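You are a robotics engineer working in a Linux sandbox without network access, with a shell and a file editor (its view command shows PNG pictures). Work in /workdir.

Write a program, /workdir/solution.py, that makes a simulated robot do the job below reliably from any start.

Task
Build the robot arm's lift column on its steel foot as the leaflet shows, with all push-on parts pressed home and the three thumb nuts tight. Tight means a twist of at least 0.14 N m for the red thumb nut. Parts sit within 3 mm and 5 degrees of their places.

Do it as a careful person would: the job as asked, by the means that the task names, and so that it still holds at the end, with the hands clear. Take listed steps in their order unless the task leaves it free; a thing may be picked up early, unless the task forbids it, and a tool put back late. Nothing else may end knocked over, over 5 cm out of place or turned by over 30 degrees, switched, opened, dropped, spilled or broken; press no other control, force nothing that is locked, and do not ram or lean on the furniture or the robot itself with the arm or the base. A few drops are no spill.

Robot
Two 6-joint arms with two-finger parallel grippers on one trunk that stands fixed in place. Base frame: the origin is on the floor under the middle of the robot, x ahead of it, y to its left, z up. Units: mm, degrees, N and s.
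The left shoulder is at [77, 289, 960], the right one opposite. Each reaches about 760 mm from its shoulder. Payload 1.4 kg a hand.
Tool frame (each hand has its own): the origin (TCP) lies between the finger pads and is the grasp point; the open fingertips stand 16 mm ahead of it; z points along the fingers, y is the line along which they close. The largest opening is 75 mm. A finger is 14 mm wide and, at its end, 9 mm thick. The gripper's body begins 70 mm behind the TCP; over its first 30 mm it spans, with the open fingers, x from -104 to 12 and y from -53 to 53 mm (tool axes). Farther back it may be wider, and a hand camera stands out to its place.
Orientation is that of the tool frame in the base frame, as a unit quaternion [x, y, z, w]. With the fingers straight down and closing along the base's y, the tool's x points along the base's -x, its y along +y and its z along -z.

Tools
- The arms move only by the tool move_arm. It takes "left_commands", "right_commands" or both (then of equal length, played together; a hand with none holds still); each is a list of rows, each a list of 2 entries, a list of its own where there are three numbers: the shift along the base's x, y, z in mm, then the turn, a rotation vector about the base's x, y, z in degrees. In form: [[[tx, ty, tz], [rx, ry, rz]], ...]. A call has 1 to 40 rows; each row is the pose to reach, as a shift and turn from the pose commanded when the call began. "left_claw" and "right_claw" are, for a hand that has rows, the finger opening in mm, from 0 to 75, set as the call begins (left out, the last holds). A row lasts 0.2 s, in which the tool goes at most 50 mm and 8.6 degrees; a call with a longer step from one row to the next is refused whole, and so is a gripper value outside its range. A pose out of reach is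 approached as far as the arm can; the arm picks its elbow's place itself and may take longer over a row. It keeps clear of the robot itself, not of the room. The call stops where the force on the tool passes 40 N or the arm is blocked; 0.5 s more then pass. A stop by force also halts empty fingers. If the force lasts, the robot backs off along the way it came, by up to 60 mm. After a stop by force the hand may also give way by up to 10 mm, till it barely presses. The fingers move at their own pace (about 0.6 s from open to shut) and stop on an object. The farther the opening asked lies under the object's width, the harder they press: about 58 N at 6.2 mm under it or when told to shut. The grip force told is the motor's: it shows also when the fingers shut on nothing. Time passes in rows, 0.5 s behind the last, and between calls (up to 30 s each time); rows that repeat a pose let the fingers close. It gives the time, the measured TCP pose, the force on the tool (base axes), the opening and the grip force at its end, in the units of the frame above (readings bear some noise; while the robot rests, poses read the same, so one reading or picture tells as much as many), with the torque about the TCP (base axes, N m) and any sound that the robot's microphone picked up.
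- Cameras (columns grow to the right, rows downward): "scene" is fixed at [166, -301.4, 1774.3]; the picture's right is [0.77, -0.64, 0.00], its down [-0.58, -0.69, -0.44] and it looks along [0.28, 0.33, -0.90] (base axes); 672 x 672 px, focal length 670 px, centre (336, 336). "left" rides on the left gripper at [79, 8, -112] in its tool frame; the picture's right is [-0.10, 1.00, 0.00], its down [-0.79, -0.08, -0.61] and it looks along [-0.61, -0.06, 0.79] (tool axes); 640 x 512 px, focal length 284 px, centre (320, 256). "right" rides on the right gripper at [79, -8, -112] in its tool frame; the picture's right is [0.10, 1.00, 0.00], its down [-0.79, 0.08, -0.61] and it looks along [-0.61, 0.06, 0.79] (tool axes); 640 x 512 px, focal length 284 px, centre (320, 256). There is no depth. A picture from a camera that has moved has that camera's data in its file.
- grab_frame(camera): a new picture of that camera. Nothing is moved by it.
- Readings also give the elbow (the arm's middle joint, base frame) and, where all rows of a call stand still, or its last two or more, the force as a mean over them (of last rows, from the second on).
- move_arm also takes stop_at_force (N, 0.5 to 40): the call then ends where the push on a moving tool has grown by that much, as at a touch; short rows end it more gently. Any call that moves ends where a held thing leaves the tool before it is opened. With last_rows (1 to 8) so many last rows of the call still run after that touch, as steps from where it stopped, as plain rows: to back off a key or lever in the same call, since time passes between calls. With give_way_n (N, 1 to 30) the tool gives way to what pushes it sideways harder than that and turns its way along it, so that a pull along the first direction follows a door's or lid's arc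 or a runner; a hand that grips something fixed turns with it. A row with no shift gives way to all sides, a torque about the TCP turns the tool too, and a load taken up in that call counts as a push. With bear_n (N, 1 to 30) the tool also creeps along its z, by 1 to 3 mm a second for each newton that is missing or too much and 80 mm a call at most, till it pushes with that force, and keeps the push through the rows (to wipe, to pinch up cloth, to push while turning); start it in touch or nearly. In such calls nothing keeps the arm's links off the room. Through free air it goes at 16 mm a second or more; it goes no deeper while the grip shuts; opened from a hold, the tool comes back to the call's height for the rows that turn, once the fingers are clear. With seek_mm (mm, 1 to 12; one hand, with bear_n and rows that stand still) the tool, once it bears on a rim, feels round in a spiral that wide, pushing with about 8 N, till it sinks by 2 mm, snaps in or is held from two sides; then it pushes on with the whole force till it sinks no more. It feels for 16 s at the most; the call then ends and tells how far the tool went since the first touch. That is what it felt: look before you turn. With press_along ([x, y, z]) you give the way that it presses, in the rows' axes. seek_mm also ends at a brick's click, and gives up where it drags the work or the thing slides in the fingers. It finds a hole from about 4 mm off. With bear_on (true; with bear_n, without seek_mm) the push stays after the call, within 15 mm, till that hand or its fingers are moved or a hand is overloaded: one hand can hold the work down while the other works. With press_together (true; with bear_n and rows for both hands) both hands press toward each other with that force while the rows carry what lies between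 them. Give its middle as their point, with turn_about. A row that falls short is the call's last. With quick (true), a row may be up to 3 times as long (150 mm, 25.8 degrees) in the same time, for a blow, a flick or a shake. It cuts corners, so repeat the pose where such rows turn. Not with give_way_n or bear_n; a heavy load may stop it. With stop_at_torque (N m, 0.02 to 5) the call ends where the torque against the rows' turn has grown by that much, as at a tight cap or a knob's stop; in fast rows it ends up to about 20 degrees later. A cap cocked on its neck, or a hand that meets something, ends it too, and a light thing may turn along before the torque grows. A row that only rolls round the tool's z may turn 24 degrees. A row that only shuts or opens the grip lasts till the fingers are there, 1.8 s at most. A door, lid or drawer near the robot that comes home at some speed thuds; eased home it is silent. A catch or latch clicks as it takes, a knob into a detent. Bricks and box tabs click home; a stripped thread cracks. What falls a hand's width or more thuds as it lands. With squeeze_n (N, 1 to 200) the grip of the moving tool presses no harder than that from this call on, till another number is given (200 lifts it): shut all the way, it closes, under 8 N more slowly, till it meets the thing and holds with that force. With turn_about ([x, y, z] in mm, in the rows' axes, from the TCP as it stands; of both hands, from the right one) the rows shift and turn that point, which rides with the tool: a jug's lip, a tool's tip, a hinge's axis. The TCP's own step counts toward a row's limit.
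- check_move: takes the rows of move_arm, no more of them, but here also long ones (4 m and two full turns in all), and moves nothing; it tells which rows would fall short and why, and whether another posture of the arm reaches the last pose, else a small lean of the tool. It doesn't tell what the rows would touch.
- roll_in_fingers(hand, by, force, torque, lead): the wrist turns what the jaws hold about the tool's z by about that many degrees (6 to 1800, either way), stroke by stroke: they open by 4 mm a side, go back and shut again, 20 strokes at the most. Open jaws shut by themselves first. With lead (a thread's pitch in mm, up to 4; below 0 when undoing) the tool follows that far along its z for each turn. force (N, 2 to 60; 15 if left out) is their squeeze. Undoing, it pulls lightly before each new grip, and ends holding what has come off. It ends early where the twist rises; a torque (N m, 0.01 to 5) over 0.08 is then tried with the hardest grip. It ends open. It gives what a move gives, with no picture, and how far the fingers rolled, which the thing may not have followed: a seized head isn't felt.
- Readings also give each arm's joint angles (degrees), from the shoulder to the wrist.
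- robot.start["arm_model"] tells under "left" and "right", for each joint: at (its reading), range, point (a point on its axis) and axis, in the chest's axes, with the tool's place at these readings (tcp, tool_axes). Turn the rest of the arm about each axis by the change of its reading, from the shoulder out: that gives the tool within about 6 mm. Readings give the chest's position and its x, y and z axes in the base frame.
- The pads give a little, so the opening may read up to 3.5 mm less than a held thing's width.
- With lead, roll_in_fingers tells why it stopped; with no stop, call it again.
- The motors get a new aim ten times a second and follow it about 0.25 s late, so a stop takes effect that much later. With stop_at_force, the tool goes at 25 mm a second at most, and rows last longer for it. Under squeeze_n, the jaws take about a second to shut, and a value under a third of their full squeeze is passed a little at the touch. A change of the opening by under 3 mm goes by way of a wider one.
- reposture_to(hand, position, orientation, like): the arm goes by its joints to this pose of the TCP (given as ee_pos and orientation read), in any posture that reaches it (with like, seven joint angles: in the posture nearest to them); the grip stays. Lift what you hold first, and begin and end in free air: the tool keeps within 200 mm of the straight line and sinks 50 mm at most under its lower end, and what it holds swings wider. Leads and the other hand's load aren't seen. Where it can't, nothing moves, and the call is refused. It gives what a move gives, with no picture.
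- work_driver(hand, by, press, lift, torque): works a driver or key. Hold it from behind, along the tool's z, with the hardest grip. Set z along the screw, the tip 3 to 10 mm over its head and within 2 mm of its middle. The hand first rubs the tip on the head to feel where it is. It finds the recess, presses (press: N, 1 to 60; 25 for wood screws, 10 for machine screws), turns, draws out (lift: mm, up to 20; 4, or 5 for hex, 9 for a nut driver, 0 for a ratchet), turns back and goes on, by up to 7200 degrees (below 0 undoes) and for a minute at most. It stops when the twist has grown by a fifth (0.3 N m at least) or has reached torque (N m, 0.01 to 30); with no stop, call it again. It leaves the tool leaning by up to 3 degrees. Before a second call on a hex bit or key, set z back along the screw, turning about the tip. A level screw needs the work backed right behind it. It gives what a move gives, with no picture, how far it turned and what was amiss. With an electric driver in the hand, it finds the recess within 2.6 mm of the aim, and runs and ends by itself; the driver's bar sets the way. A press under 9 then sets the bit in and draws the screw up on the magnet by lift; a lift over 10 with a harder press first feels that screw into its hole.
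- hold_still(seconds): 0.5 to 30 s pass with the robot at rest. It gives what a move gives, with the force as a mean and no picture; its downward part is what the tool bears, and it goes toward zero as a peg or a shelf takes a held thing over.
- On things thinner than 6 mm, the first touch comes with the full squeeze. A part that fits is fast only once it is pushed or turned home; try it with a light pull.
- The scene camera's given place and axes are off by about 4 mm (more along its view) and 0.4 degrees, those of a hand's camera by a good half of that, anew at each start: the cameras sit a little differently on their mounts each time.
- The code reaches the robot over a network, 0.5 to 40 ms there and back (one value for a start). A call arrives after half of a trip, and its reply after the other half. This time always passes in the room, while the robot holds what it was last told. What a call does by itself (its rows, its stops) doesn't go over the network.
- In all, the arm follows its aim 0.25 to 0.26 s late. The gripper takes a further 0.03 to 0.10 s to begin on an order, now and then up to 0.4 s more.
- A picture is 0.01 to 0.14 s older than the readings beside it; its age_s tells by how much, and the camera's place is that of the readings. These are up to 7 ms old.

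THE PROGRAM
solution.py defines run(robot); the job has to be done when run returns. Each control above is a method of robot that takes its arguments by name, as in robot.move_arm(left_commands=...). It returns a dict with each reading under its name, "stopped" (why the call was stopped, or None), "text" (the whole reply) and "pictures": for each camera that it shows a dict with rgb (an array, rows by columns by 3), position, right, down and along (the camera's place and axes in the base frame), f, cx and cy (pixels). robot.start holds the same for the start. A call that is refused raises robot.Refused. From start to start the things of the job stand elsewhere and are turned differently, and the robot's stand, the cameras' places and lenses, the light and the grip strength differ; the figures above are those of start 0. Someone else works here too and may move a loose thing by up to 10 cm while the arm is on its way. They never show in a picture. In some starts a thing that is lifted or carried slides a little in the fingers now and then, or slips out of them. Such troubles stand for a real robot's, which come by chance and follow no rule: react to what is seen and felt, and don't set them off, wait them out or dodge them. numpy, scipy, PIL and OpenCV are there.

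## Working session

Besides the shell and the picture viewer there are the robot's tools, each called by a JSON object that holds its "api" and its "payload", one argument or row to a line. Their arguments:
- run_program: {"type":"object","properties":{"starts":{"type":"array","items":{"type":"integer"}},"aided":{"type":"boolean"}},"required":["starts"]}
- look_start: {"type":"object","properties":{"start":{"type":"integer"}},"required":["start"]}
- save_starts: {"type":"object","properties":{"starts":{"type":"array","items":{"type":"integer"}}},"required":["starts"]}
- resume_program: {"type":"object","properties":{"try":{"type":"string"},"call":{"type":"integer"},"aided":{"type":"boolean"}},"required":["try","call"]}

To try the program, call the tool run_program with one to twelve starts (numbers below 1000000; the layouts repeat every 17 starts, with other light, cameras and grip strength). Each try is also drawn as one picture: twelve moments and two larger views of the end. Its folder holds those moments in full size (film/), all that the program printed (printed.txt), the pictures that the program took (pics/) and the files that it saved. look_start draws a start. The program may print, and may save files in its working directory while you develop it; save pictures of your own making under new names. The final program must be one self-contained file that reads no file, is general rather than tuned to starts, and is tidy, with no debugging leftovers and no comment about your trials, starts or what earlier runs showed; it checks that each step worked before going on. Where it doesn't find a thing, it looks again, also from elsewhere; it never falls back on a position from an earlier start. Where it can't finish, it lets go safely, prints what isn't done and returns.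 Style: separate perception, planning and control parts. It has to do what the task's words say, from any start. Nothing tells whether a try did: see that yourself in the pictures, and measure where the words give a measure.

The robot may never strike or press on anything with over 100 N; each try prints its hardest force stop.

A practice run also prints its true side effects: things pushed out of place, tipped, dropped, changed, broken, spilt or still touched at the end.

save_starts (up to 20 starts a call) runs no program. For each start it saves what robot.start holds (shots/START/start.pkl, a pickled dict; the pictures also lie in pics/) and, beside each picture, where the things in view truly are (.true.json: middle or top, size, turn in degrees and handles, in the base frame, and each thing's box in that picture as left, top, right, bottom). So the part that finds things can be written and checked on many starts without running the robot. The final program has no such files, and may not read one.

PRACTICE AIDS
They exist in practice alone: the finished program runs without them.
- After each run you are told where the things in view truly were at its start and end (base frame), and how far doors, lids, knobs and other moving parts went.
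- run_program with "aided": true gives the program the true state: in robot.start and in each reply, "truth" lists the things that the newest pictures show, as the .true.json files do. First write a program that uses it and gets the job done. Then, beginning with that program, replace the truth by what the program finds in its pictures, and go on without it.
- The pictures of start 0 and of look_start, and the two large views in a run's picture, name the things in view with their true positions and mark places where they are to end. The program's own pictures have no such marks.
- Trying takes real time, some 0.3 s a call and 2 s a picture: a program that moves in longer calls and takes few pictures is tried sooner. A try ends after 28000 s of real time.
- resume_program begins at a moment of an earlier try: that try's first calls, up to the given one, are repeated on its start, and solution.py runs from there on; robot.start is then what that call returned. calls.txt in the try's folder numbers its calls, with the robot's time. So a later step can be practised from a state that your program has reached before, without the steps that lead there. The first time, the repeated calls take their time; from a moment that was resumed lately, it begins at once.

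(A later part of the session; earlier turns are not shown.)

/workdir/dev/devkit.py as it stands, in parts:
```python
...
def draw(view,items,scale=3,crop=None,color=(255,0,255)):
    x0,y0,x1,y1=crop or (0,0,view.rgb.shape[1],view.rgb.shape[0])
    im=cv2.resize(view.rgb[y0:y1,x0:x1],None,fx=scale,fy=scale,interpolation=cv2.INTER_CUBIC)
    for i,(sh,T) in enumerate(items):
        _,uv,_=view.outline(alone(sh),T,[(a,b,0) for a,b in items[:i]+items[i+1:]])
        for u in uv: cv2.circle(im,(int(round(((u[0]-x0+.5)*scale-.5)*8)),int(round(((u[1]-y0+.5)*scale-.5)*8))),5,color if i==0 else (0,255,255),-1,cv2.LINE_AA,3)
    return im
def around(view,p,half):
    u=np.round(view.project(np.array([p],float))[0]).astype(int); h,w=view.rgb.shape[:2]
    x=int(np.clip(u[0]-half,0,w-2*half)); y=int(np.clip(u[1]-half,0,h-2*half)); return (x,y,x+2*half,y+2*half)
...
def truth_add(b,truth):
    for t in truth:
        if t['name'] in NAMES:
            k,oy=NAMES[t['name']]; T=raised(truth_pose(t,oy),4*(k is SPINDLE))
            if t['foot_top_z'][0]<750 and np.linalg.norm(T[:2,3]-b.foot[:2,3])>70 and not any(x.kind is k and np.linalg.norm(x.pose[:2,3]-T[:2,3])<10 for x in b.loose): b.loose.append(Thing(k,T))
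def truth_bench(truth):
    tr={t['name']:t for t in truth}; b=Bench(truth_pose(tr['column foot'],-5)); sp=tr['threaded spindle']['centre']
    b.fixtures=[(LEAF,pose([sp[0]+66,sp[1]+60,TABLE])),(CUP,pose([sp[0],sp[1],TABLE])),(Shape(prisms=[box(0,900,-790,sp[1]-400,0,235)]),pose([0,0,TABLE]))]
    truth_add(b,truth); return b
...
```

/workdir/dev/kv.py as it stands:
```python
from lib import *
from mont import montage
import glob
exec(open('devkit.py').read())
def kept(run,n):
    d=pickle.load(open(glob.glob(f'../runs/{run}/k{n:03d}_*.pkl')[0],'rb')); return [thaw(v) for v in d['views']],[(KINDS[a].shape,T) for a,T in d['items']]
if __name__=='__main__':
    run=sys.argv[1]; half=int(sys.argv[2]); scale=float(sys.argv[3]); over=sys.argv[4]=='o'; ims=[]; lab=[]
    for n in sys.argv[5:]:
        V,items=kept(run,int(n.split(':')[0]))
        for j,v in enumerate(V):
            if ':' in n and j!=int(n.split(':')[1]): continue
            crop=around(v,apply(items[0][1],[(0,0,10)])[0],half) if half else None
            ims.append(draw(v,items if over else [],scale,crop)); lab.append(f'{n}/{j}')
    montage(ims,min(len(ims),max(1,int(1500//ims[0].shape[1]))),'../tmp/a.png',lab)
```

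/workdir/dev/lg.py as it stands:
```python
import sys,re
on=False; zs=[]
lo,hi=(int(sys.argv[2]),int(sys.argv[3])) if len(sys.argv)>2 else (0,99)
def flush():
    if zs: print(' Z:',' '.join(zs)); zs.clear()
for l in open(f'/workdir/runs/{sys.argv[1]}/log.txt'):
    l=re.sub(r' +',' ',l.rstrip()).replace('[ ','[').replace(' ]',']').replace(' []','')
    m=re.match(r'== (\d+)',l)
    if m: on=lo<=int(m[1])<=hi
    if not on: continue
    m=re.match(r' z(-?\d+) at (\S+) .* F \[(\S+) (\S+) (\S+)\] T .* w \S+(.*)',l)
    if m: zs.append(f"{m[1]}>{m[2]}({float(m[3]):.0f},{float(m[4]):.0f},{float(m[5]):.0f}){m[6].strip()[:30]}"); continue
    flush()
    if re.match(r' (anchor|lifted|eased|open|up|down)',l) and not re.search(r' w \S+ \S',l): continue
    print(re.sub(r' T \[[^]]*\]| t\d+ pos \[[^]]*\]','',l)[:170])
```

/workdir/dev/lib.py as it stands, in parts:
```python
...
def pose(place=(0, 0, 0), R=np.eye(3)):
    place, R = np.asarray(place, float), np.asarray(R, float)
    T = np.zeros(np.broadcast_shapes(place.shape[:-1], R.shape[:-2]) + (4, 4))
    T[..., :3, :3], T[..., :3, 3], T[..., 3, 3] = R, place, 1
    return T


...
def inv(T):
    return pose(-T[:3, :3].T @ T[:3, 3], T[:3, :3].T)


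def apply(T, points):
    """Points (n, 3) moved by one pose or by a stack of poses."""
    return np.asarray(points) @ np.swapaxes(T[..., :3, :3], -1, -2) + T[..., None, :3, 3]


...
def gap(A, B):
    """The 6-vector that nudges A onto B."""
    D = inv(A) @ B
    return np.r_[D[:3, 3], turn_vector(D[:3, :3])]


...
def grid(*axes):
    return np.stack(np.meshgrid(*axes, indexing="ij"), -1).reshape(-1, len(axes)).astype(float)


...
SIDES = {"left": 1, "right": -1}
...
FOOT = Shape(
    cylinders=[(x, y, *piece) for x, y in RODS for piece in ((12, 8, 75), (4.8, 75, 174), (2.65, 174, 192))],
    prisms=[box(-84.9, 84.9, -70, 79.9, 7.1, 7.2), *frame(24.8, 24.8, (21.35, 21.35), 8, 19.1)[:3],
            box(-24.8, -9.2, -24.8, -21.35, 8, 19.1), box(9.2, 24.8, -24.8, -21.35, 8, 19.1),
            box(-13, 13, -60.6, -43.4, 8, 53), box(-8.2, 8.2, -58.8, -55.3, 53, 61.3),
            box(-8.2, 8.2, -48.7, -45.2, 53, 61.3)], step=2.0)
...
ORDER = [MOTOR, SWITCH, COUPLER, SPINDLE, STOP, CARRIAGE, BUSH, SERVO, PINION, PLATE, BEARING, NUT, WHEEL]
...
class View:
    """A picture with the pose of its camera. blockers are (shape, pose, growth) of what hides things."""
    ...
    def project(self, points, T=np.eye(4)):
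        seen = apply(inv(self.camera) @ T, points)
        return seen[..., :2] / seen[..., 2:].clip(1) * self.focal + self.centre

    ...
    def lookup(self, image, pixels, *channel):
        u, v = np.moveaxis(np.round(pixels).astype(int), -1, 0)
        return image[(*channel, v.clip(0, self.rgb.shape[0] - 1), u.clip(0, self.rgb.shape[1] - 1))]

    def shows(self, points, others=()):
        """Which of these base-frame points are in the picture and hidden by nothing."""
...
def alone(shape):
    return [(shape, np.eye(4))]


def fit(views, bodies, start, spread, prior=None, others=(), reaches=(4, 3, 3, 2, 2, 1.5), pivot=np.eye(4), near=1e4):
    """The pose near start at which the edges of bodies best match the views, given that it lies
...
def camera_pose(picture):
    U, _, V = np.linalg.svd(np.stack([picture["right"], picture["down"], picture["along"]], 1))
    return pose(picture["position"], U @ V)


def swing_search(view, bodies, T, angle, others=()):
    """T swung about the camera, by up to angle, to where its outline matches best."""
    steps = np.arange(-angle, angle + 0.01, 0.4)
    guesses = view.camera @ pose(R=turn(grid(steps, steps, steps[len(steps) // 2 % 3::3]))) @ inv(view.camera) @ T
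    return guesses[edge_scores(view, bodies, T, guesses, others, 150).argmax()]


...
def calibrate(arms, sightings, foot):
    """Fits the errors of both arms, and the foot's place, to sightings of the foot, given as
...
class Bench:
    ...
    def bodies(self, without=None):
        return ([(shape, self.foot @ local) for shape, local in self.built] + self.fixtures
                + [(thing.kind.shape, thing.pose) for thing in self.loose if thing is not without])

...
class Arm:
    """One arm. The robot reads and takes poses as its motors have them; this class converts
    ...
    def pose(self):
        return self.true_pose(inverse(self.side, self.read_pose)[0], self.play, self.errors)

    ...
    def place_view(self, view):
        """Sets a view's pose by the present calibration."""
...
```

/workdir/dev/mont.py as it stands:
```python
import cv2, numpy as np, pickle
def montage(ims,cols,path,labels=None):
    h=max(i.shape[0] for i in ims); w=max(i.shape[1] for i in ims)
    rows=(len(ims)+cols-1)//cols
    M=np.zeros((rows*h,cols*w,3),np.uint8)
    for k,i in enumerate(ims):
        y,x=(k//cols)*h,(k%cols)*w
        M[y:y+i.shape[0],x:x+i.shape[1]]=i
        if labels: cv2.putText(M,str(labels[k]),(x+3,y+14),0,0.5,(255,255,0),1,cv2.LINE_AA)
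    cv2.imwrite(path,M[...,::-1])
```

{"api": "run_program", "payload": {
  "starts": [10,5,0],
  "aided": true
}}

```text
start 10: the program ran to its end; ended at 115 s after 65 calls; force stops 0; side effects: none; picture: runs/011_start10/film.png
truly, at the start (base frame, mm): column foot middle [348.0, 10.0, 838.0], turned -90.0 degrees; stepper motor middle [481.0, 181.0, 772.0], turned -96.0 degrees; orange carriage middle [300.0, 227.0, 751.0], turned -79.0 degrees; blue micro servo middle [468.0, 68.0, 758.0], turned 80.0 degrees; white top plate middle [570.0, 306.0, 749.0], turned 4.0 degrees; red-sealed ball bearing middle [516.0, -95.0, 746.0], turned 104.0 degrees; black bump stop middle [422.0, 180.0, 750.0], turned -178.0 degrees; flanged rod bearing middle [429.0, -126.0, 760.0], turned 47.0 degrees; black bump stop middle [364.0, -120.0, 750.0], turned 176.0 degrees; flanged rod bearing middle [408.0, -196.0, 760.0], turned 87.0 degrees; black bump stop middle [518.0, -296.0, 750.0], turned 144.0 degrees; flanged rod bearing middle [280.0, -229.0, 760.0], turned -116.0 degrees; blue shaft coupler middle [310.0, -154.0, 754.0], turned 158.0 degrees; threaded spindle middle [493.0, -45.0, 815.0], turned -90.0 degrees; limit switch module middle [474.0, -203.0, 755.0], turned -8.0 degrees; yellow pinion middle [239.0, -73.0, 749.0], turned 36.0 degrees
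truly, at the end (base frame, mm): column foot middle [348.0, 10.0, 838.0], turned -90.0 degrees; stepper motor middle [340.0, 10.0, 780.0], turned -91.0 degrees; blue micro servo middle [468.0, 68.0, 758.0], turned 80.0 degrees; white top plate middle [570.0, 306.0, 749.0], turned 4.0 degrees; red-sealed ball bearing middle [516.0, -95.0, 746.0], turned 104.0 degrees; black bump stop middle [422.0, 180.0, 750.0], turned -178.0 degrees; flanged rod bearing middle [429.0, -126.0, 760.0], turned 47.0 degrees; black bump stop middle [364.0, -120.0, 750.0], turned 176.0 degrees; flanged rod bearing middle [408.0, -196.0, 760.0], turned 87.0 degrees; black bump stop middle [518.0, -296.0, 750.0], turned 144.0 degrees; flanged rod bearing middle [280.0, -229.0, 760.0], turned -116.0 degrees; blue shaft coupler middle [310.0, -154.0, 754.0], turned 158.0 degrees; threaded spindle middle [493.0, -45.0, 815.0], turned -90.0 degrees; limit switch module middle [474.0, -203.0, 755.0], turned -8.0 degrees; purple hand wheel middle [418.0, -312.0, 752.0], turned 57.0 degrees; red thumb nut middle [349.0, -235.0, 748.0], turned -167.0 degrees

start 5: the program ran to its end; ended at 377 s after 267 calls; force stops 1, the hardest at 40 N; side effects: none; picture: runs/011_start5/film.png
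truly, at the start (base frame, mm): column foot middle [378.0, -66.0, 838.0], turned 94.0 degrees; stepper motor middle [418.0, -280.0, 772.0], turned 159.0 degrees; orange carriage middle [347.0, 179.0, 751.0], turned 110.0 degrees; blue micro servo middle [488.0, -244.0, 758.0], turned -156.0 degrees; white top plate middle [519.0, 185.0, 749.0], turned -90.0 degrees; red-sealed ball bearing middle [468.0, -194.0, 746.0], turned -81.0 degrees; black bump stop middle [357.0, -355.0, 750.0], turned -6.0 degrees; flanged rod bearing middle [367.0, 52.0, 760.0], turned 176.0 degrees; black bump stop middle [547.0, -197.0, 750.0], turned 130.0 degrees; flanged rod bearing middle [550.0, -343.0, 760.0], turned -107.0 degrees; black bump stop middle [283.0, -368.0, 750.0], turned 167.0 degrees; flanged rod bearing middle [466.0, -343.0, 760.0], turned 85.0 degrees; blue shaft coupler middle [298.0, -240.0, 754.0], turned 13.0 degrees; threaded spindle middle [543.0, -95.0, 815.0], turned -90.0 degrees; limit switch module middle [357.0, -282.0, 755.0], turned 83.0 degrees; yellow pinion middle [519.0, -292.0, 749.0], turned 58.0 degrees
truly, at the end (base frame, mm): column foot middle [378.0, -66.0, 838.0], turned 94.0 degrees; stepper motor middle [386.0, -66.0, 780.0], turned 93.0 degrees; orange carriage middle [347.0, 179.0, 751.0], turned 110.0 degrees; blue micro servo middle [488.0, -244.0, 758.0], turned -156.0 degrees; white top plate middle [519.0, 185.0, 749.0], turned -90.0 degrees; red-sealed ball bearing middle [468.0, -194.0, 746.0], turned -81.0 degrees; black bump stop middle [464.0, -38.0, 756.0], turned -154.0 degrees; flanged rod bearing middle [367.0, 52.0, 760.0], turned 176.0 degrees; black bump stop middle [547.0, -197.0, 750.0], turned 130.0 degrees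; flanged rod bearing middle [550.0, -343.0, 760.0], turned -107.0 degrees; black bump stop middle [283.0, -367.0, 750.0], turned 167.0 degrees; flanged rod bearing middle [466.0, -343.0, 760.0], turned 85.0 degrees; blue shaft coupler middle [383.0, -66.0, 810.0], turned -2.0 degrees; threaded spindle middle [383.0, -66.0, 881.0], turned -73.0 degrees; limit switch module middle [435.0, -62.0, 811.0], turned 93.0 degrees; yellow pinion middle [519.0, -292.0, 749.0], turned 58.0 degrees

start 0: the program ran to its end; ended at 138 s after 77 calls; force stops 0; side effects: none; picture: runs/011_start0/film.png
truly, at the start (base frame, mm): column foot middle [466.0, 6.0, 838.0], turned -88.0 degrees; stepper motor middle [588.0, -143.0, 772.0], turned -139.0 degrees; orange carriage middle [417.0, 242.0, 751.0], turned -90.0 degrees; blue micro servo middle [602.0, -253.0, 758.0], turned -34.0 degrees; white top plate middle [565.0, 267.0, 749.0], turned 76.0 degrees; red-sealed ball bearing middle [564.0, -203.0, 746.0], turned 175.0 degrees; black bump stop middle [322.0, -51.0, 750.0], turned -122.0 degrees; flanged rod bearing middle [477.0, -120.0, 760.0], turned -152.0 degrees; black bump stop middle [420.0, -154.0, 750.0], turned 142.0 degrees; flanged rod bearing middle [366.0, -204.0, 760.0], turned 5.0 degrees; black bump stop middle [547.0, -290.0, 750.0], turned 106.0 degrees; flanged rod bearing middle [326.0, 20.0, 760.0], turned -108.0 degrees; blue shaft coupler middle [335.0, 110.0, 754.0], turned -172.0 degrees; threaded spindle middle [593.0, -45.0, 815.0], turned -90.0 degrees; limit switch module middle [520.0, -187.0, 755.0], turned 90.0 degrees; yellow pinion middle [432.0, -272.0, 749.0], turned 13.0 degrees
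truly, at the end (base frame, mm): column foot middle [466.0, 6.0, 838.0], turned -88.0 degrees; stepper motor middle [452.0, 6.0, 784.0], turned -88.0 degrees; orange carriage middle [417.0, 242.0, 751.0], turned -90.0 degrees; blue micro servo middle [602.0, -253.0, 758.0], turned -34.0 degrees; white top plate middle [565.0, 267.0, 749.0], turned 76.0 degrees; red-sealed ball bearing middle [564.0, -203.0, 746.0], turned 175.0 degrees; black bump stop middle [322.0, -51.0, 750.0], turned -122.0 degrees; flanged rod bearing middle [477.0, -120.0, 760.0], turned -152.0 degrees; black bump stop middle [420.0, -154.0, 750.0], turned 142.0 degrees; flanged rod bearing middle [366.0, -204.0, 760.0], turned 5.0 degrees; black bump stop middle [547.0, -290.0, 750.0], turned 106.0 degrees; flanged rod bearing middle [333.0, 21.0, 760.0], turned -107.0 degrees; threaded spindle middle [593.0, -45.0, 815.0], turned -90.0 degrees; limit switch module middle [520.0, -187.0, 755.0], turned 90.0 degrees; yellow pinion middle [432.0, -272.0, 749.0], turned 13.0 degrees; purple hand wheel middle [338.0, -166.0, 755.0], turned 168.0 degrees
```

```bash
cd /workdir/dev; for r in 011_start10 011_start0; do echo "#### $r"; python lg.py $r | grep -v -E "held|aligned"; done
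```

```text
#### 011_start10
== 0 stepper motor (0, 0, 8) call 25 t 55.5
 plan True left merit 28 tilt 56 grip 4.6 drop 0 heading 0
 pick fit 0.33 394 [-1.26 2.39 -2.1 0.15 -0.13 -0.87]
 shut call 31 lag [0.92 -0.71 3.06] F [-0.6 0.2 2.] w 4.0
 off [-0.17 0.52 24.37 -0.06 0.56 0.69]
 off [1.15 0.9 15.25 0.55 -0.23 0.87]
 Z: 11>13.6(-1,0,-2) 8>11.7(-0,1,-2) 5>10.1(0,-1,0) 2>9.3(-6,2,8) -1>3.9(-0,1,-2) -4>1.6(0,1,-2) -7>-0.4(-1,1,1) -10>-1.4(-7,4,9) -13>-1.8(-10,5,11) -16>-1.9(-12,5,15) -19>-1.0(-14,4,16) -22>-1.5(-13,5,19) -25>-1.7(-14,2,19)
 off [-2.62 21.11 2.6 9.56 0.67 5.53] truth [([0.1, 3.7], [8.0, 75.0], -90.0, 9)]
 truth [([0.2, -0.3], [8.0, 68.0], -91.0, 0)]
== 1 limit switch (0, -52, 56) call 65 t 115.0
 plan True right merit 29 tilt 24 grip 6.9 drop 0 heading 90
Traceback (most recent call last):
 File "solution.py", line 1341, in run
 hold=pick(H,plan,thing)
 File "solution.py", line 1267, in pick
 arm,kind=plan.arm,thing.kind; b=H.bench; H.park(H.partner(arm))
 ~~~~~~^^^^^^^^^^^^^^^^
 File "solution.py", line 1169, in park
 self.travel(arm, T, None if arm.load else OPEN)
 ~~~~~~~~~~~^^^^^^^^^^^^^^^^^^^^^^^^^^^^^^^^^^^^
 File "solution.py", line 1156, in travel
 raise Trouble("no free way")
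<run_path>.Trouble: no free way
#### 011_start0
== 0 stepper motor (0, 0, 8) call 18 t 34.7
 plan False right merit 17 tilt -21 grip 4.6 drop 0 heading 134
 pick fit 0.64 284 [-2.55 2.66 2.5 -0.5 -0.25 0.54]
 shut call 25 lag [0.41 0.58 -0.31] F [0.9 -0.3 -1.1] w 4.0
 set down call 29 lag [0. 0. 0.] F [0.3 -0.2 0.] w 3.9 stopped in row 9 (right hand): the force on the tool changed by as much as was asked; the commanded pose now lies o
 plan True left merit 29 tilt 56 grip 4.6 drop 0 heading 2
 pick fit 0.18 399 [1.98 6.14 -2.19 -0.02 0.11 0.05]
 MOVED
 plan True left merit 29 tilt 56 grip 4.6 drop 0 heading 2
 pick fit 0.12 401 [-1.31 2.92 -0.97 0.06 -0.15 3.03]
 shut call 42 lag [0.6 -4.67 5.36] F [1.5 -2.1 1.] w 4.0
 off [2.51 -2.59 26.63 -4.63 0.66 0.93]
 off [-0.08 1.17 14.85 0.36 0.37 -0.34]
 Z: 11>15.8(0,-0,-2) 8>13.0(-0,1,-1) 5>10.4(-0,-1,-2) 2>8.1(-2,2,0) -1>7.2(-1,-0,1) -4>6.5(-2,0,2) -7>5.3(-6,1,5) -10>4.6(-7,4,9) -13>4.3(-8,2,13) -16>3.2(-10,0,18) -19>3.8(-4,2,6) -22>3.2(-11,3,10) -25>2.9(-10,5,12)
 off [1.32 19.44 4.64 13.58 0.33 -0.05] truth [([1.2, 3.8], [14.0, 82.0], -92.0, 9)]
 truth [([0.4, -13.2], [6.0, 77.0], -88.0, 15)]
== 1 limit switch (0, -52, 56) call 77 t 138.3
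 plan True right merit 31 tilt 32 grip 19.4 drop 0 heading 2
Traceback (most recent call last):
 File "solution.py", line 1341, in run
 hold=pick(H,plan,thing)
 File "solution.py", line 1267, in pick
 arm,kind=plan.arm,thing.kind; b=H.bench; H.park(H.partner(arm))
 ~~~~~~^^^^^^^^^^^^^^^^
 File "solution.py", line 1169, in park
 self.travel(arm, T, None if arm.load else OPEN)
 ~~~~~~~~~~~^^^^^^^^^^^^^^^^^^^^^^^^^^^^^^^^^^^^
 File "solution.py", line 1156, in travel
 raise Trouble("no free way")
<run_path>.Trouble: no free way
```

```bash
cd /workdir/dev; python lg.py 011_start5 | grep -v -E "held|aligned"
```

```text
== 0 stepper motor (0, 0, 8) call 17 t 39.1
 plan True right merit 29 tilt 0 grip 4.6 drop 0 heading 12
 pick fit 0.52 366 [-3.52 0.49 0.91 -0.17 0.1 1.07]
 shut call 23 lag [0.07 0.45 -0.48] F [-2.1 -0.2 -0.2] w 4.2
 off [1.54 -1.48 20.15 -0.38 0.04 0.58]
 off [-0.83 -0.65 14.12 0.27 -0.32 -0.55]
 Z: 11>10.2(-5,-5,-1) 8>7.7(-1,0,-2) 5>4.8(-0,0,-2) 2>1.3(-0,-0,-2) -1>-0.9(-2,-1,-1) -4>-1.6(1,-0,5) -7>-2.1(5,2,10) -10>-2.6(4,2,13) -13>-3.5(2,-0,17) -16>-4.0(2,1,21)
 off [0.31 0.29 -0.42 0.2 -0.55 -0.33] truth [([0.0, -1.1], [8.0, 68.0], 93.0, 0)]
 truth [([0.1, -0.1], [8.0, 68.0], 93.0, 0)]
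== 1 limit switch (0, -52, 56) call 52 t 92.4
 plan True right merit 27 tilt 32 grip 6.9 drop 0 heading 94
 pick fit 0.23 186 [-0.52 0.12 -1.07 0.09 -0.03 0.26]
 shut call 59 lag [-0.13 -0.52 -0.26] F [0. 0.7 -1.1] w 5.7
 off [-1.65 2.84 19.34 0. 0.12 0.14]
 off [0.29 -0.52 10.71 -0.02 0.05 0.42]
 Z: 6>6.7(-2,-1,0) 3>4.8(0,-1,3) 0>3.2(-0,-0,6) -3>1.0(-2,-2,8) -6>-1.3(-1,-1,8)['snap'] -9>-2.1(-4,-3,12) -12>-3.0(0,-3,19) -15>-3.3(2,-3,22) -18>-3.9(-1,-4,24)
 off [0.88 0.36 -4.32 0.74 -3.15 -0.78] truth [([0.9, -52.8], [56.0, 82.0], 92.0, 1)]
 truth [([0.9, -52.8], [56.0, 82.0], 92.0, 0)]
== 2 shaft coupler (0, 0, 56) call 89 t 138.4
 plan True right merit 31 tilt -10 grip 19.0 drop 0 heading -2
 pick fit 0.78 113 [2.03 -2.78 -3.05 0.01 -0.18 -0.]
 shut call 95 lag [0.72 0.3 0.73] F [-1.6 -0.3 0.9] w 17.6
 off [-0.63 1.31 27.54 -1.3 -1.26 -95.56]
 off [0.68 -1.38 17.79 -0.43 -0.34 -95.89]
 Z: 12>11.9(-2,-1,0) 9>9.3(1,1,0) 6>6.9(-0,0,0) 3>3.8(1,-1,0) 0>0.7(2,2,2)['snap'] -3>0.2(1,1,5) -6>-0.4(4,1,8) -9>-0.8(2,1,12) -12>-1.9(2,-1,16) -15>-2.4(6,1,20) -18>-3.0(5,-1,22) -21>-4.3(8,-0,25) -24>-4.8(5,-1,28)
 off [-1.2 1.96 -7.93 0.26 -0.44 -96.55] truth [([0.3, -0.6], [56.0, 81.0], -2.0, 0)]
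 truth [([0.3, -0.6], [56.0, 81.0], -2.0, 0)]
== 3 spindle (0, 0, 69) call 129 t 188.9
 plan True right merit 32 tilt 24 grip 8 drop 0 heading 34
 pick fit 0.49 172 [1.46 -0.08 -2.04 -0.21 0.01 0.]
 shut call 136 lag [-0.17 0.41 1.27] F [-3.6 -0.4 0.1] w 6.6
 off [-2.26 2.28 23.61 -0.16 0.34 -59.89]
 off [-1.25 -0.52 15.82 0.02 0.08 -60.27]
 Z: 12>12.0(1,-0,-0) 9>10.0(-0,-0,0) 6>7.0(-0,1,1) 3>3.4(1,1,1) 0>0.9(-0,0,1) -3>-0.8(2,1,8)['snap'] -6>-1.5(-1,0,12) -9>-1.9(-1,-0,16) -12>-2.4(-3,-2,19) -15>-3.1(-5,-3,23)
 off [2.82 -5.3 1.16 -0.67 -1.19 -60.56] truth [([1.1, -3.7], [69.0, 209.0], -74.0, 1)]
 truth [([0.3, -0.6], [69.0, 208.0], -73.0, 0)]
== 4 bump stop (0, 58, 75) call 166 t 232.0
 plan True right merit 30 tilt -21 grip 28 drop 0 heading 142
 pick fit 0.45 109 [3.81 -3.21 -0.6 0.01 -0.12 0.]
 shut call 173 lag [0. 0. 0.] F [-1.3 0.2 0.9] w 34.4 stopped in row 1 (right hand): the force on the tool passed its limit at 40 N (the readings are from after the stop)
 off [-2.54 -1.1 128.67 -0.4 -0.09 48.02]
 off [0.59 -1.44 121.75 -0.35 0.04 48.06]
 Z: 117>115.6(-2,-3,-1) 114>113.7(-0,-0,0) 111>109.7(-2,-2,-0) 96>95.1(1,2,1) 81>80.5(-0,1,1) 66>65.0(-0,1,2) 51>50.0(0,1,1) 36>35.4(0,0,0) 21>19.3(-1,0,1) 6>4.5(-0,-1,1) 3>1.9(1,0,2) 0>-0.7(0,-0,1) -3>-4.5(1,-1,1) -6>-6.8(-0,1,1) -9>-10.3(-1,-0,1) -12>-13.7(-0,0,1) -15>-15.7(-0,0,1) -18>-18.6(-1,-0,1) -21>-21.9(-0,0,2) -24>-24.8(0,-0,2) -25>-26.2(-0,0,0)
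 off [-2.29 -1.06 -24.77 0.61 -0.99 48.16] truth
 truth
== 5 bump stop (58, 0, 75) call 215 t 295.2
 plan True right merit 29 tilt -21 grip 28 drop 0 heading 154
 pick fit 0.16 109 [2.51 -2.17 0.18 0.04 0.03 0.]
 shut call 222 lag [1.25 -1.44 -1.93] F [1.5 0. -0.1] w 25.4
 off [-1.11 -1.59 127.18 -0.17 0.84 59.88]
 off [-1.19 -0.06 118.33 -0.46 0.21 59.86]
 Z: 117>115.2(2,3,0) 114>114.3(-1,0,3) 111>114.0(0,3,6) 96>106.9(-2,-0,11) 81>90.3(0,-2,8) 66>70.0(2,-2,2) 51>53.6(1,-5,1) 36>38.7(5,-4,1) 21>23.9(2,-3,1) 6>9.3(4,-3,1) 3>6.3(1,-6,1) 0>3.8(3,-3,1) -3>0.2(2,-5,0) -6>-2.4(3,-2,0) -9>-5.7(1,-5,1) -12>-6.9(3,1,6) -15>-7.9(-1,-3,6) -18>-8.6(-2,-3,10) -21>-9.2(-2,-3,11) -24>-10.5(-2,-4,13) -25>-11.3(-1,-1,13)
 off [-9.94 -12.83 -11.51 -3.25 4.74 59.29] truth [([43.9, -22.5], [65.0, 92.0], 83.0, 19)]
 truth
== 6 bump stop (-58, 0, 75) call 264 t 366.1
 plan True right merit 28 tilt 45 grip 28 drop 30 heading 34
 pick fit 0.71 115 [5.53 -0.42 -2.62 -0.06 0.11 -0.]
 MOVED
NO PLAN
```

```bash
cd /workdir/dev; python lg.py 011_start5 4 5 | grep -E "held" ; grep -E "down call|shut call" ../runs/011_start5/log.txt | sed -n 9,12p | cut -c1-150; python kv.py 011_start5 60 3.1 o 21 23 26 28 29
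```

```text
 held 0.06 109 [-1.03 -0. -0.56 -0.02 -0.1 0.] both 0.06 124 [-0.96 -0.11 -0.71 -0.02 0.22 0.]
 held 0.11 110 [-0.2 0.06 -0.17 -0.01 0.24 0.] both 0.1 125 [-0.47 0.05 0.91 -0.03 0.2 0.]
 held 0.1 68 [-0.94 0.72 -0.14 0.08 -0.3 0.] both 0.11 74 [-0.94 0.72 -0.16 0.08 -0.44 -0.]
 held 0.2 81 [0.28 -0.03 -0.81 -0.01 0.81 -0.] both 0.2 138 [0.03 0.04 -0.33 0.05 0.95 -0.]
 held 0.2 80 [0.04 0.03 -0.62 -0.01 0.71 -0.] both 0.22 134 [0.46 -0.02 -1.61 -0.07 0.25 -0.]
 held 0.16 66 [0.39 -0.02 -0.28 -0. 0.36 -0.] both 0.15 76 [0.24 0.12 0.05 -0. 0.38 -0.]
   down call 172 t245 pos [ 282.05 -371.9   763.51] lag [-9.08  0.86  7.2 ] F [-3.7  0.9  7. ] T [ 0.04 -0.3  -0.06] w 45.5  []
   shut call 173 t246 pos [ 281.13 -370.49  765.08] lag [0. 0. 0.] F [-1.3  0.2  0.9] T [ 0.02  0.02 -0.01] w 34.4 stopped in row 1 (right hand): the 
   down call 221 t309 pos [ 361.1  -351.73  761.8 ] lag [ 1.35 -1.04 -2.03] F [ 2.1 -0.8 -0.4] T [ 0.   -0.01  0.01] w 46.0  []
   shut call 222 t311 pos [ 361.01 -352.14  761.89] lag [ 1.25 -1.44 -1.93] F [ 1.5  0.  -0.1] T [ 0.04 -0.01  0.02] w 25.4  []
```

View /workdir/tmp/a.png

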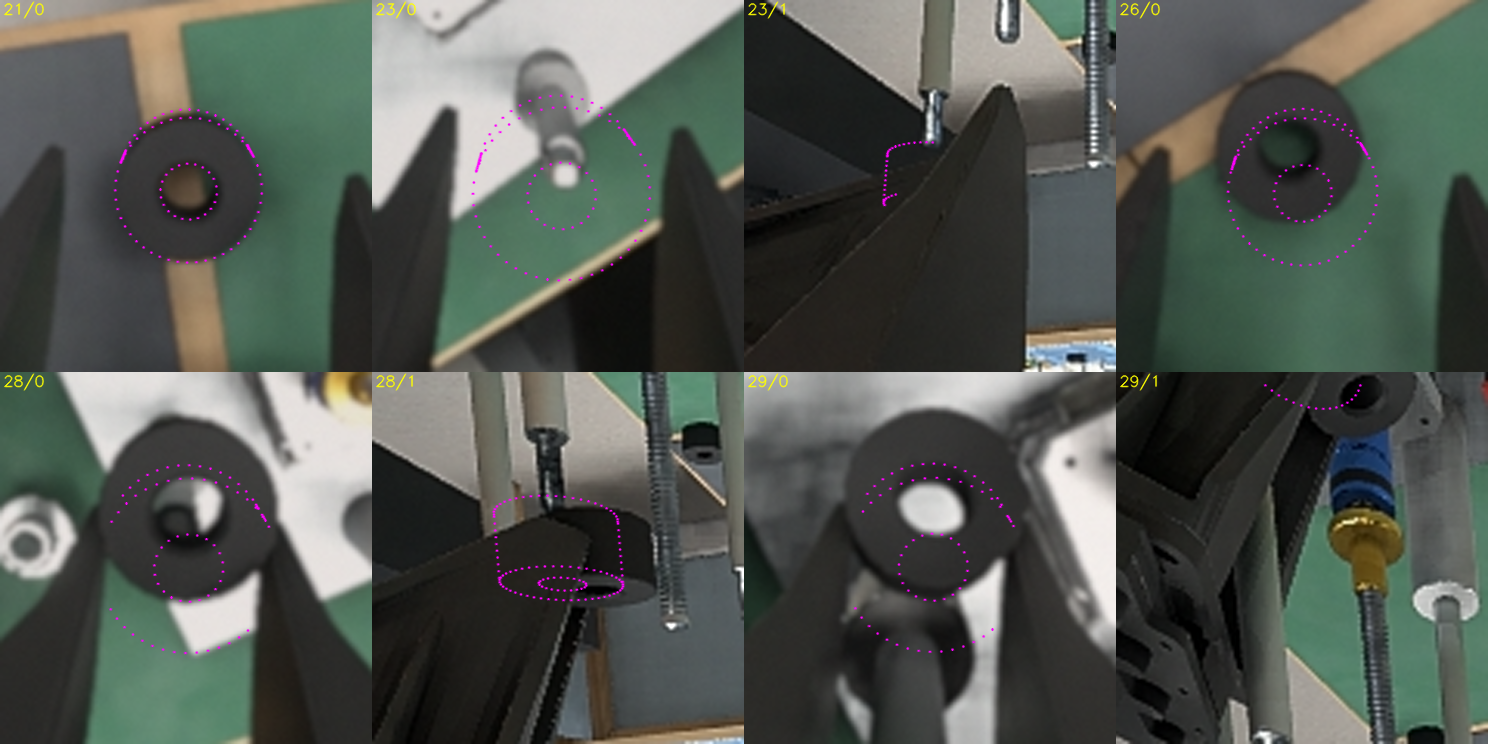

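```bash
cd /workdir/dev; cat > load6.py <<'E'
from lib import *
import os
exec(open('devkit.py').read())
def forget(v):
    for k in ('smooth','edge_maps','colours'): v.__dict__.pop(k,None)
def load(s,run='006',cal=True):
    D=pickle.load(open(f'../runs/{run}_start{s}/log.pkl','rb')); L=D['log']
    R=type('R',(),{'start':D['start']}); arms=[Arm(R,h) for h in SIDES]; V=[]
    b=truth_bench(D['start']['truth'])
    for l in L: truth_add(b,l['truth'])
    for a in arms:
        M=[l for l in L if l['hand']==a.name]
        a.read_mounts+=[inv(l['read'])@camera_pose(l['pic']) for l in M[:7]]
        for l in M:
            v=View(l['pic'],None); v.arm=a; v.opening=75; v.read_camera=camera_pose(l['pic']); v.play=np.sign(l['path'][-1,0]-l['path'][-2,0]); a.place_view(v); v.log=l; V.append(v)
    f=f'../tmp/err6_{s}.pkl'
    if cal and not os.path.exists(f):
        S=[]
        for v in V[::2]:
            r=fit([v],alone(FOOT),swing_search(v,alone(FOOT),b.foot,6),[30,30,30,10,10,10],reaches=(8,6,6,4,4,3,3,2,2,1.5)); forget(v)
            if r.quality>0.5: S.append((v,inv(v.camera)@r.pose,r.information))
        f2,res=calibrate(arms,S,b.foot); pickle.dump(([a.errors for a in arms],f2),open(f,'wb')); print(s,len(S),gap(b.foot,f2),res.mean())
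    if cal:
        E,b.foot=pickle.load(open(f,'rb'))
        for a,e in zip(arms,E): a.errors=e
        for v in V: v.arm.place_view(v)
    return arms,b,V
if __name__=='__main__':
    S={}
    for s in (0,5,9,11,3,2):
        arms,b,V=load(s); others=[(sh,T,1) for sh,T in b.bodies()]
        for v in V[::3]:
            hsv=cv2.cvtColor(v.smooth/255,cv2.COLOR_RGB2HSV)
            for t in b.loose:
                for c,p in t.kind.spots.items():
                    P=apply(t.pose,p); P=P[v.shows(P,[o for o in others if o[0] is not t.kind.shape])]
                    if len(P): S.setdefault((t.kind.name,c),{}).setdefault((s,v.arm.name),[]).append(v.lookup(hsv,v.project(P)))
            for n,P in (('plate',apply(b.foot,grid((-75,75),(-60,-40,70),[7]))),('mat',apply(b.foot,grid((-100,100),(-60,-40,70),[0])))):
                P=P[v.shows(P,others[1:])]
                if len(P): S.setdefault((n,''),{}).setdefault((s,v.arm.name),[]).append(v.lookup(hsv,v.project(P)))
            forget(v)
    for k,d in S.items():
        A=[np.vstack(x) for x in d.values()]; A=[np.c_[(a[:,0]+40)%360-40,a[:,1:]*100] for a in A]; M=np.array([np.median(a,0) for a in A]); a=np.vstack(A)
        print(f'{k[0][:10]:10s} {k[1]:7s}',' | '.join(f'{n} {M[:,i].min():.0f}..{M[:,i].max():.0f} ({np.percentile(a[:,i],15):.0f},{np.percentile(a[:,i],85):.0f})' for i,n in enumerate('HSV')))
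E
time python load6.py
```

```text
0 28 [-0.84  8.58  0.    0.    0.   -0.12] 1.72448926171929
5 33 [-1.14  0.6   0.    0.    0.   -0.4 ] 1.6546458226797984
9 17 [ -5.3  -11.44   0.     0.     0.     0.53] 1.593940919099203
11 34 [-2.79  0.93  0.    0.    0.    0.2 ] 1.7323758786900703
3 34 [ 0.46 -5.44  0.    0.    0.    0.04] 1.5273051872764123
2 17 [-1.92 -0.3   0.    0.    0.   -0.05] 1.5910608368997448
carriage   orange  H 22..27 (22,27) | S 57..80 (54,82) | V 75..94 (44,95)
top plate  white   H 36..212 (46,205) | S 1..12 (2,12) | V 82..96 (70,99)
bump stop  black   H 30..196 (85,213) | S 3..20 (4,27) | V 19..30 (10,34)
rod bearin grey    H 41..177 (82,196) | S 7..23 (5,29) | V 34..46 (28,54)
shaft coup blue    H 204..211 (180,216) | S 49..74 (36,79) | V 34..60 (31,61)
pinion     yellow  H 46..81 (51,75) | S 35..84 (34,71) | V 52..99 (53,99)
plate              H 32..214 (80,211) | S 2..13 (3,12) | V 44..89 (42,86)
mat                H 123..159 (135,158) | S 26..36 (22,36) | V 43..60 (39,56)
stepper mo grey    H 32..217 (51,208) | S 2..17 (2,12) | V 42..62 (40,63)
servo      blue    H 162..218 (160,219) | S 33..60 (24,65) | V 43..68 (41,72)
ball beari red     H 4..156 (2,153) | S 20..48 (20,52) | V 45..70 (41,72)
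spindle    brass   H 37..78 (40,60) | S 35..73 (31,75) | V 41..58 (39,62)
limit swit red     H 10..156 (6,153) | S 26..50 (21,69) | V 11..47 (12,49)
limit swit black   H 8..157 (3,157) | S 12..45 (9,48) | V 8..47 (9,43)
thumb nut  red     H 49..49 (4,160) | S 34..34 (26,75) | V 44..44 (35,54)
hand wheel purple  H 246..280 (200,272) | S 37..54 (30,57) | V 56..64 (48,72)
real	2m53.976s
user	2m43.811s
sys	0m8.902s
```

```bash
cd /workdir/dev; python - <<'E'
s=open('load6.py').read()
s=s.replace("        E,b.foot=pickle.load(open(f,'rb'))\n","        E,f2=pickle.load(open(f,'rb')); b.gauge=f2@inv(b.foot); b.foot=f2\n        for t in b.loose: t.pose=b.gauge@t.pose\n        b.fixtures=[(sh,b.gauge@T) for sh,T in b.fixtures]\n")
open('load6.py','w').write(s)
E
time python load6.py; cat > t0.py <<'E'
from load6 import *
from mont import montage
ims=[];lab=[]
D=[load(s) for s in (0,5,11,3)]
for kind in ORDER:
    for arms,b,V in D:
        T=[t for t in b.loose if t.kind is kind]
        if not T: ims.append(np.zeros((112,112,3),np.uint8)); lab.append(''); continue
        t=T[0]; best=None
        for v in V:
            P=apply(t.pose,kind.shape.points[::6])
            if v.shows(P).mean()>0.9:
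                d=np.linalg.norm(v.camera[:3,3]-t.pose[:3,3])
                if not best or d<best[0]: best=(d,v)
        if not best: ims.append(np.zeros((112,112,3),np.uint8)); lab.append(''); continue
        d,v=best; half=int(max(np.ptp(v.project(kind.shape.surface,t.pose),axis=0))*.62)+3
        ims.append(cv2.resize(draw(v,[],3,around(v,apply(t.pose,[(0,0,kind.height/2)])[0],min(half,250))),(112,112),interpolation=cv2.INTER_AREA)); lab.append('')
ims=[ims[4*k+j] for j in range(4) for k in range(13)]
montage(ims,13,'../tmp/a.png')
E
python t0.py
```

```text
carriage   orange  H 22..27 (22,27) | S 59..79 (61,82) | V 82..95 (49,96)
top plate  white   H 34..218 (42,209) | S 1..13 (2,8) | V 85..98 (84,99)
bump stop  black   H 29..205 (83,214) | S 2..16 (3,19) | V 19..29 (9,27)
rod bearin grey    H 38..201 (81,202) | S 4..15 (4,19) | V 32..48 (29,59)
shaft coup blue    H 208..215 (206,217) | S 64..73 (54,78) | V 41..70 (33,73)
pinion     yellow  H 46..61 (51,62) | S 35..87 (40,73) | V 77..100 (79,99)
plate              H 32..214 (80,211) | S 2..13 (3,12) | V 44..89 (42,86)
mat                H 123..159 (135,158) | S 26..36 (22,36) | V 43..59 (39,56)
stepper mo grey    H 32..222 (55,211) | S 2..17 (2,8) | V 42..64 (42,64)
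servo      blue    H 211..220 (205,220) | S 49..65 (26,69) | V 47..74 (48,75)
ball beari red     H 2..12 (1,12) | S 32..66 (27,56) | V 55..71 (50,74)
spindle    brass   H 38..44 (40,47) | S 58..71 (49,73) | V 44..63 (41,64)
limit swit red     H 7..29 (5,75) | S 30..58 (16,69) | V 10..41 (11,46)
limit swit black   H 12..179 (2,183) | S 9..27 (6,36) | V 6..27 (8,30)
thumb nut  red     H 5..5 (4,9) | S 72..72 (60,77) | V 46..46 (26,84)
hand wheel purple  H 264..281 (261,272) | S 50..56 (44,57) | V 56..72 (58,74)
real	0m11.999s
user	0m11.920s
sys	0m0.324s
```

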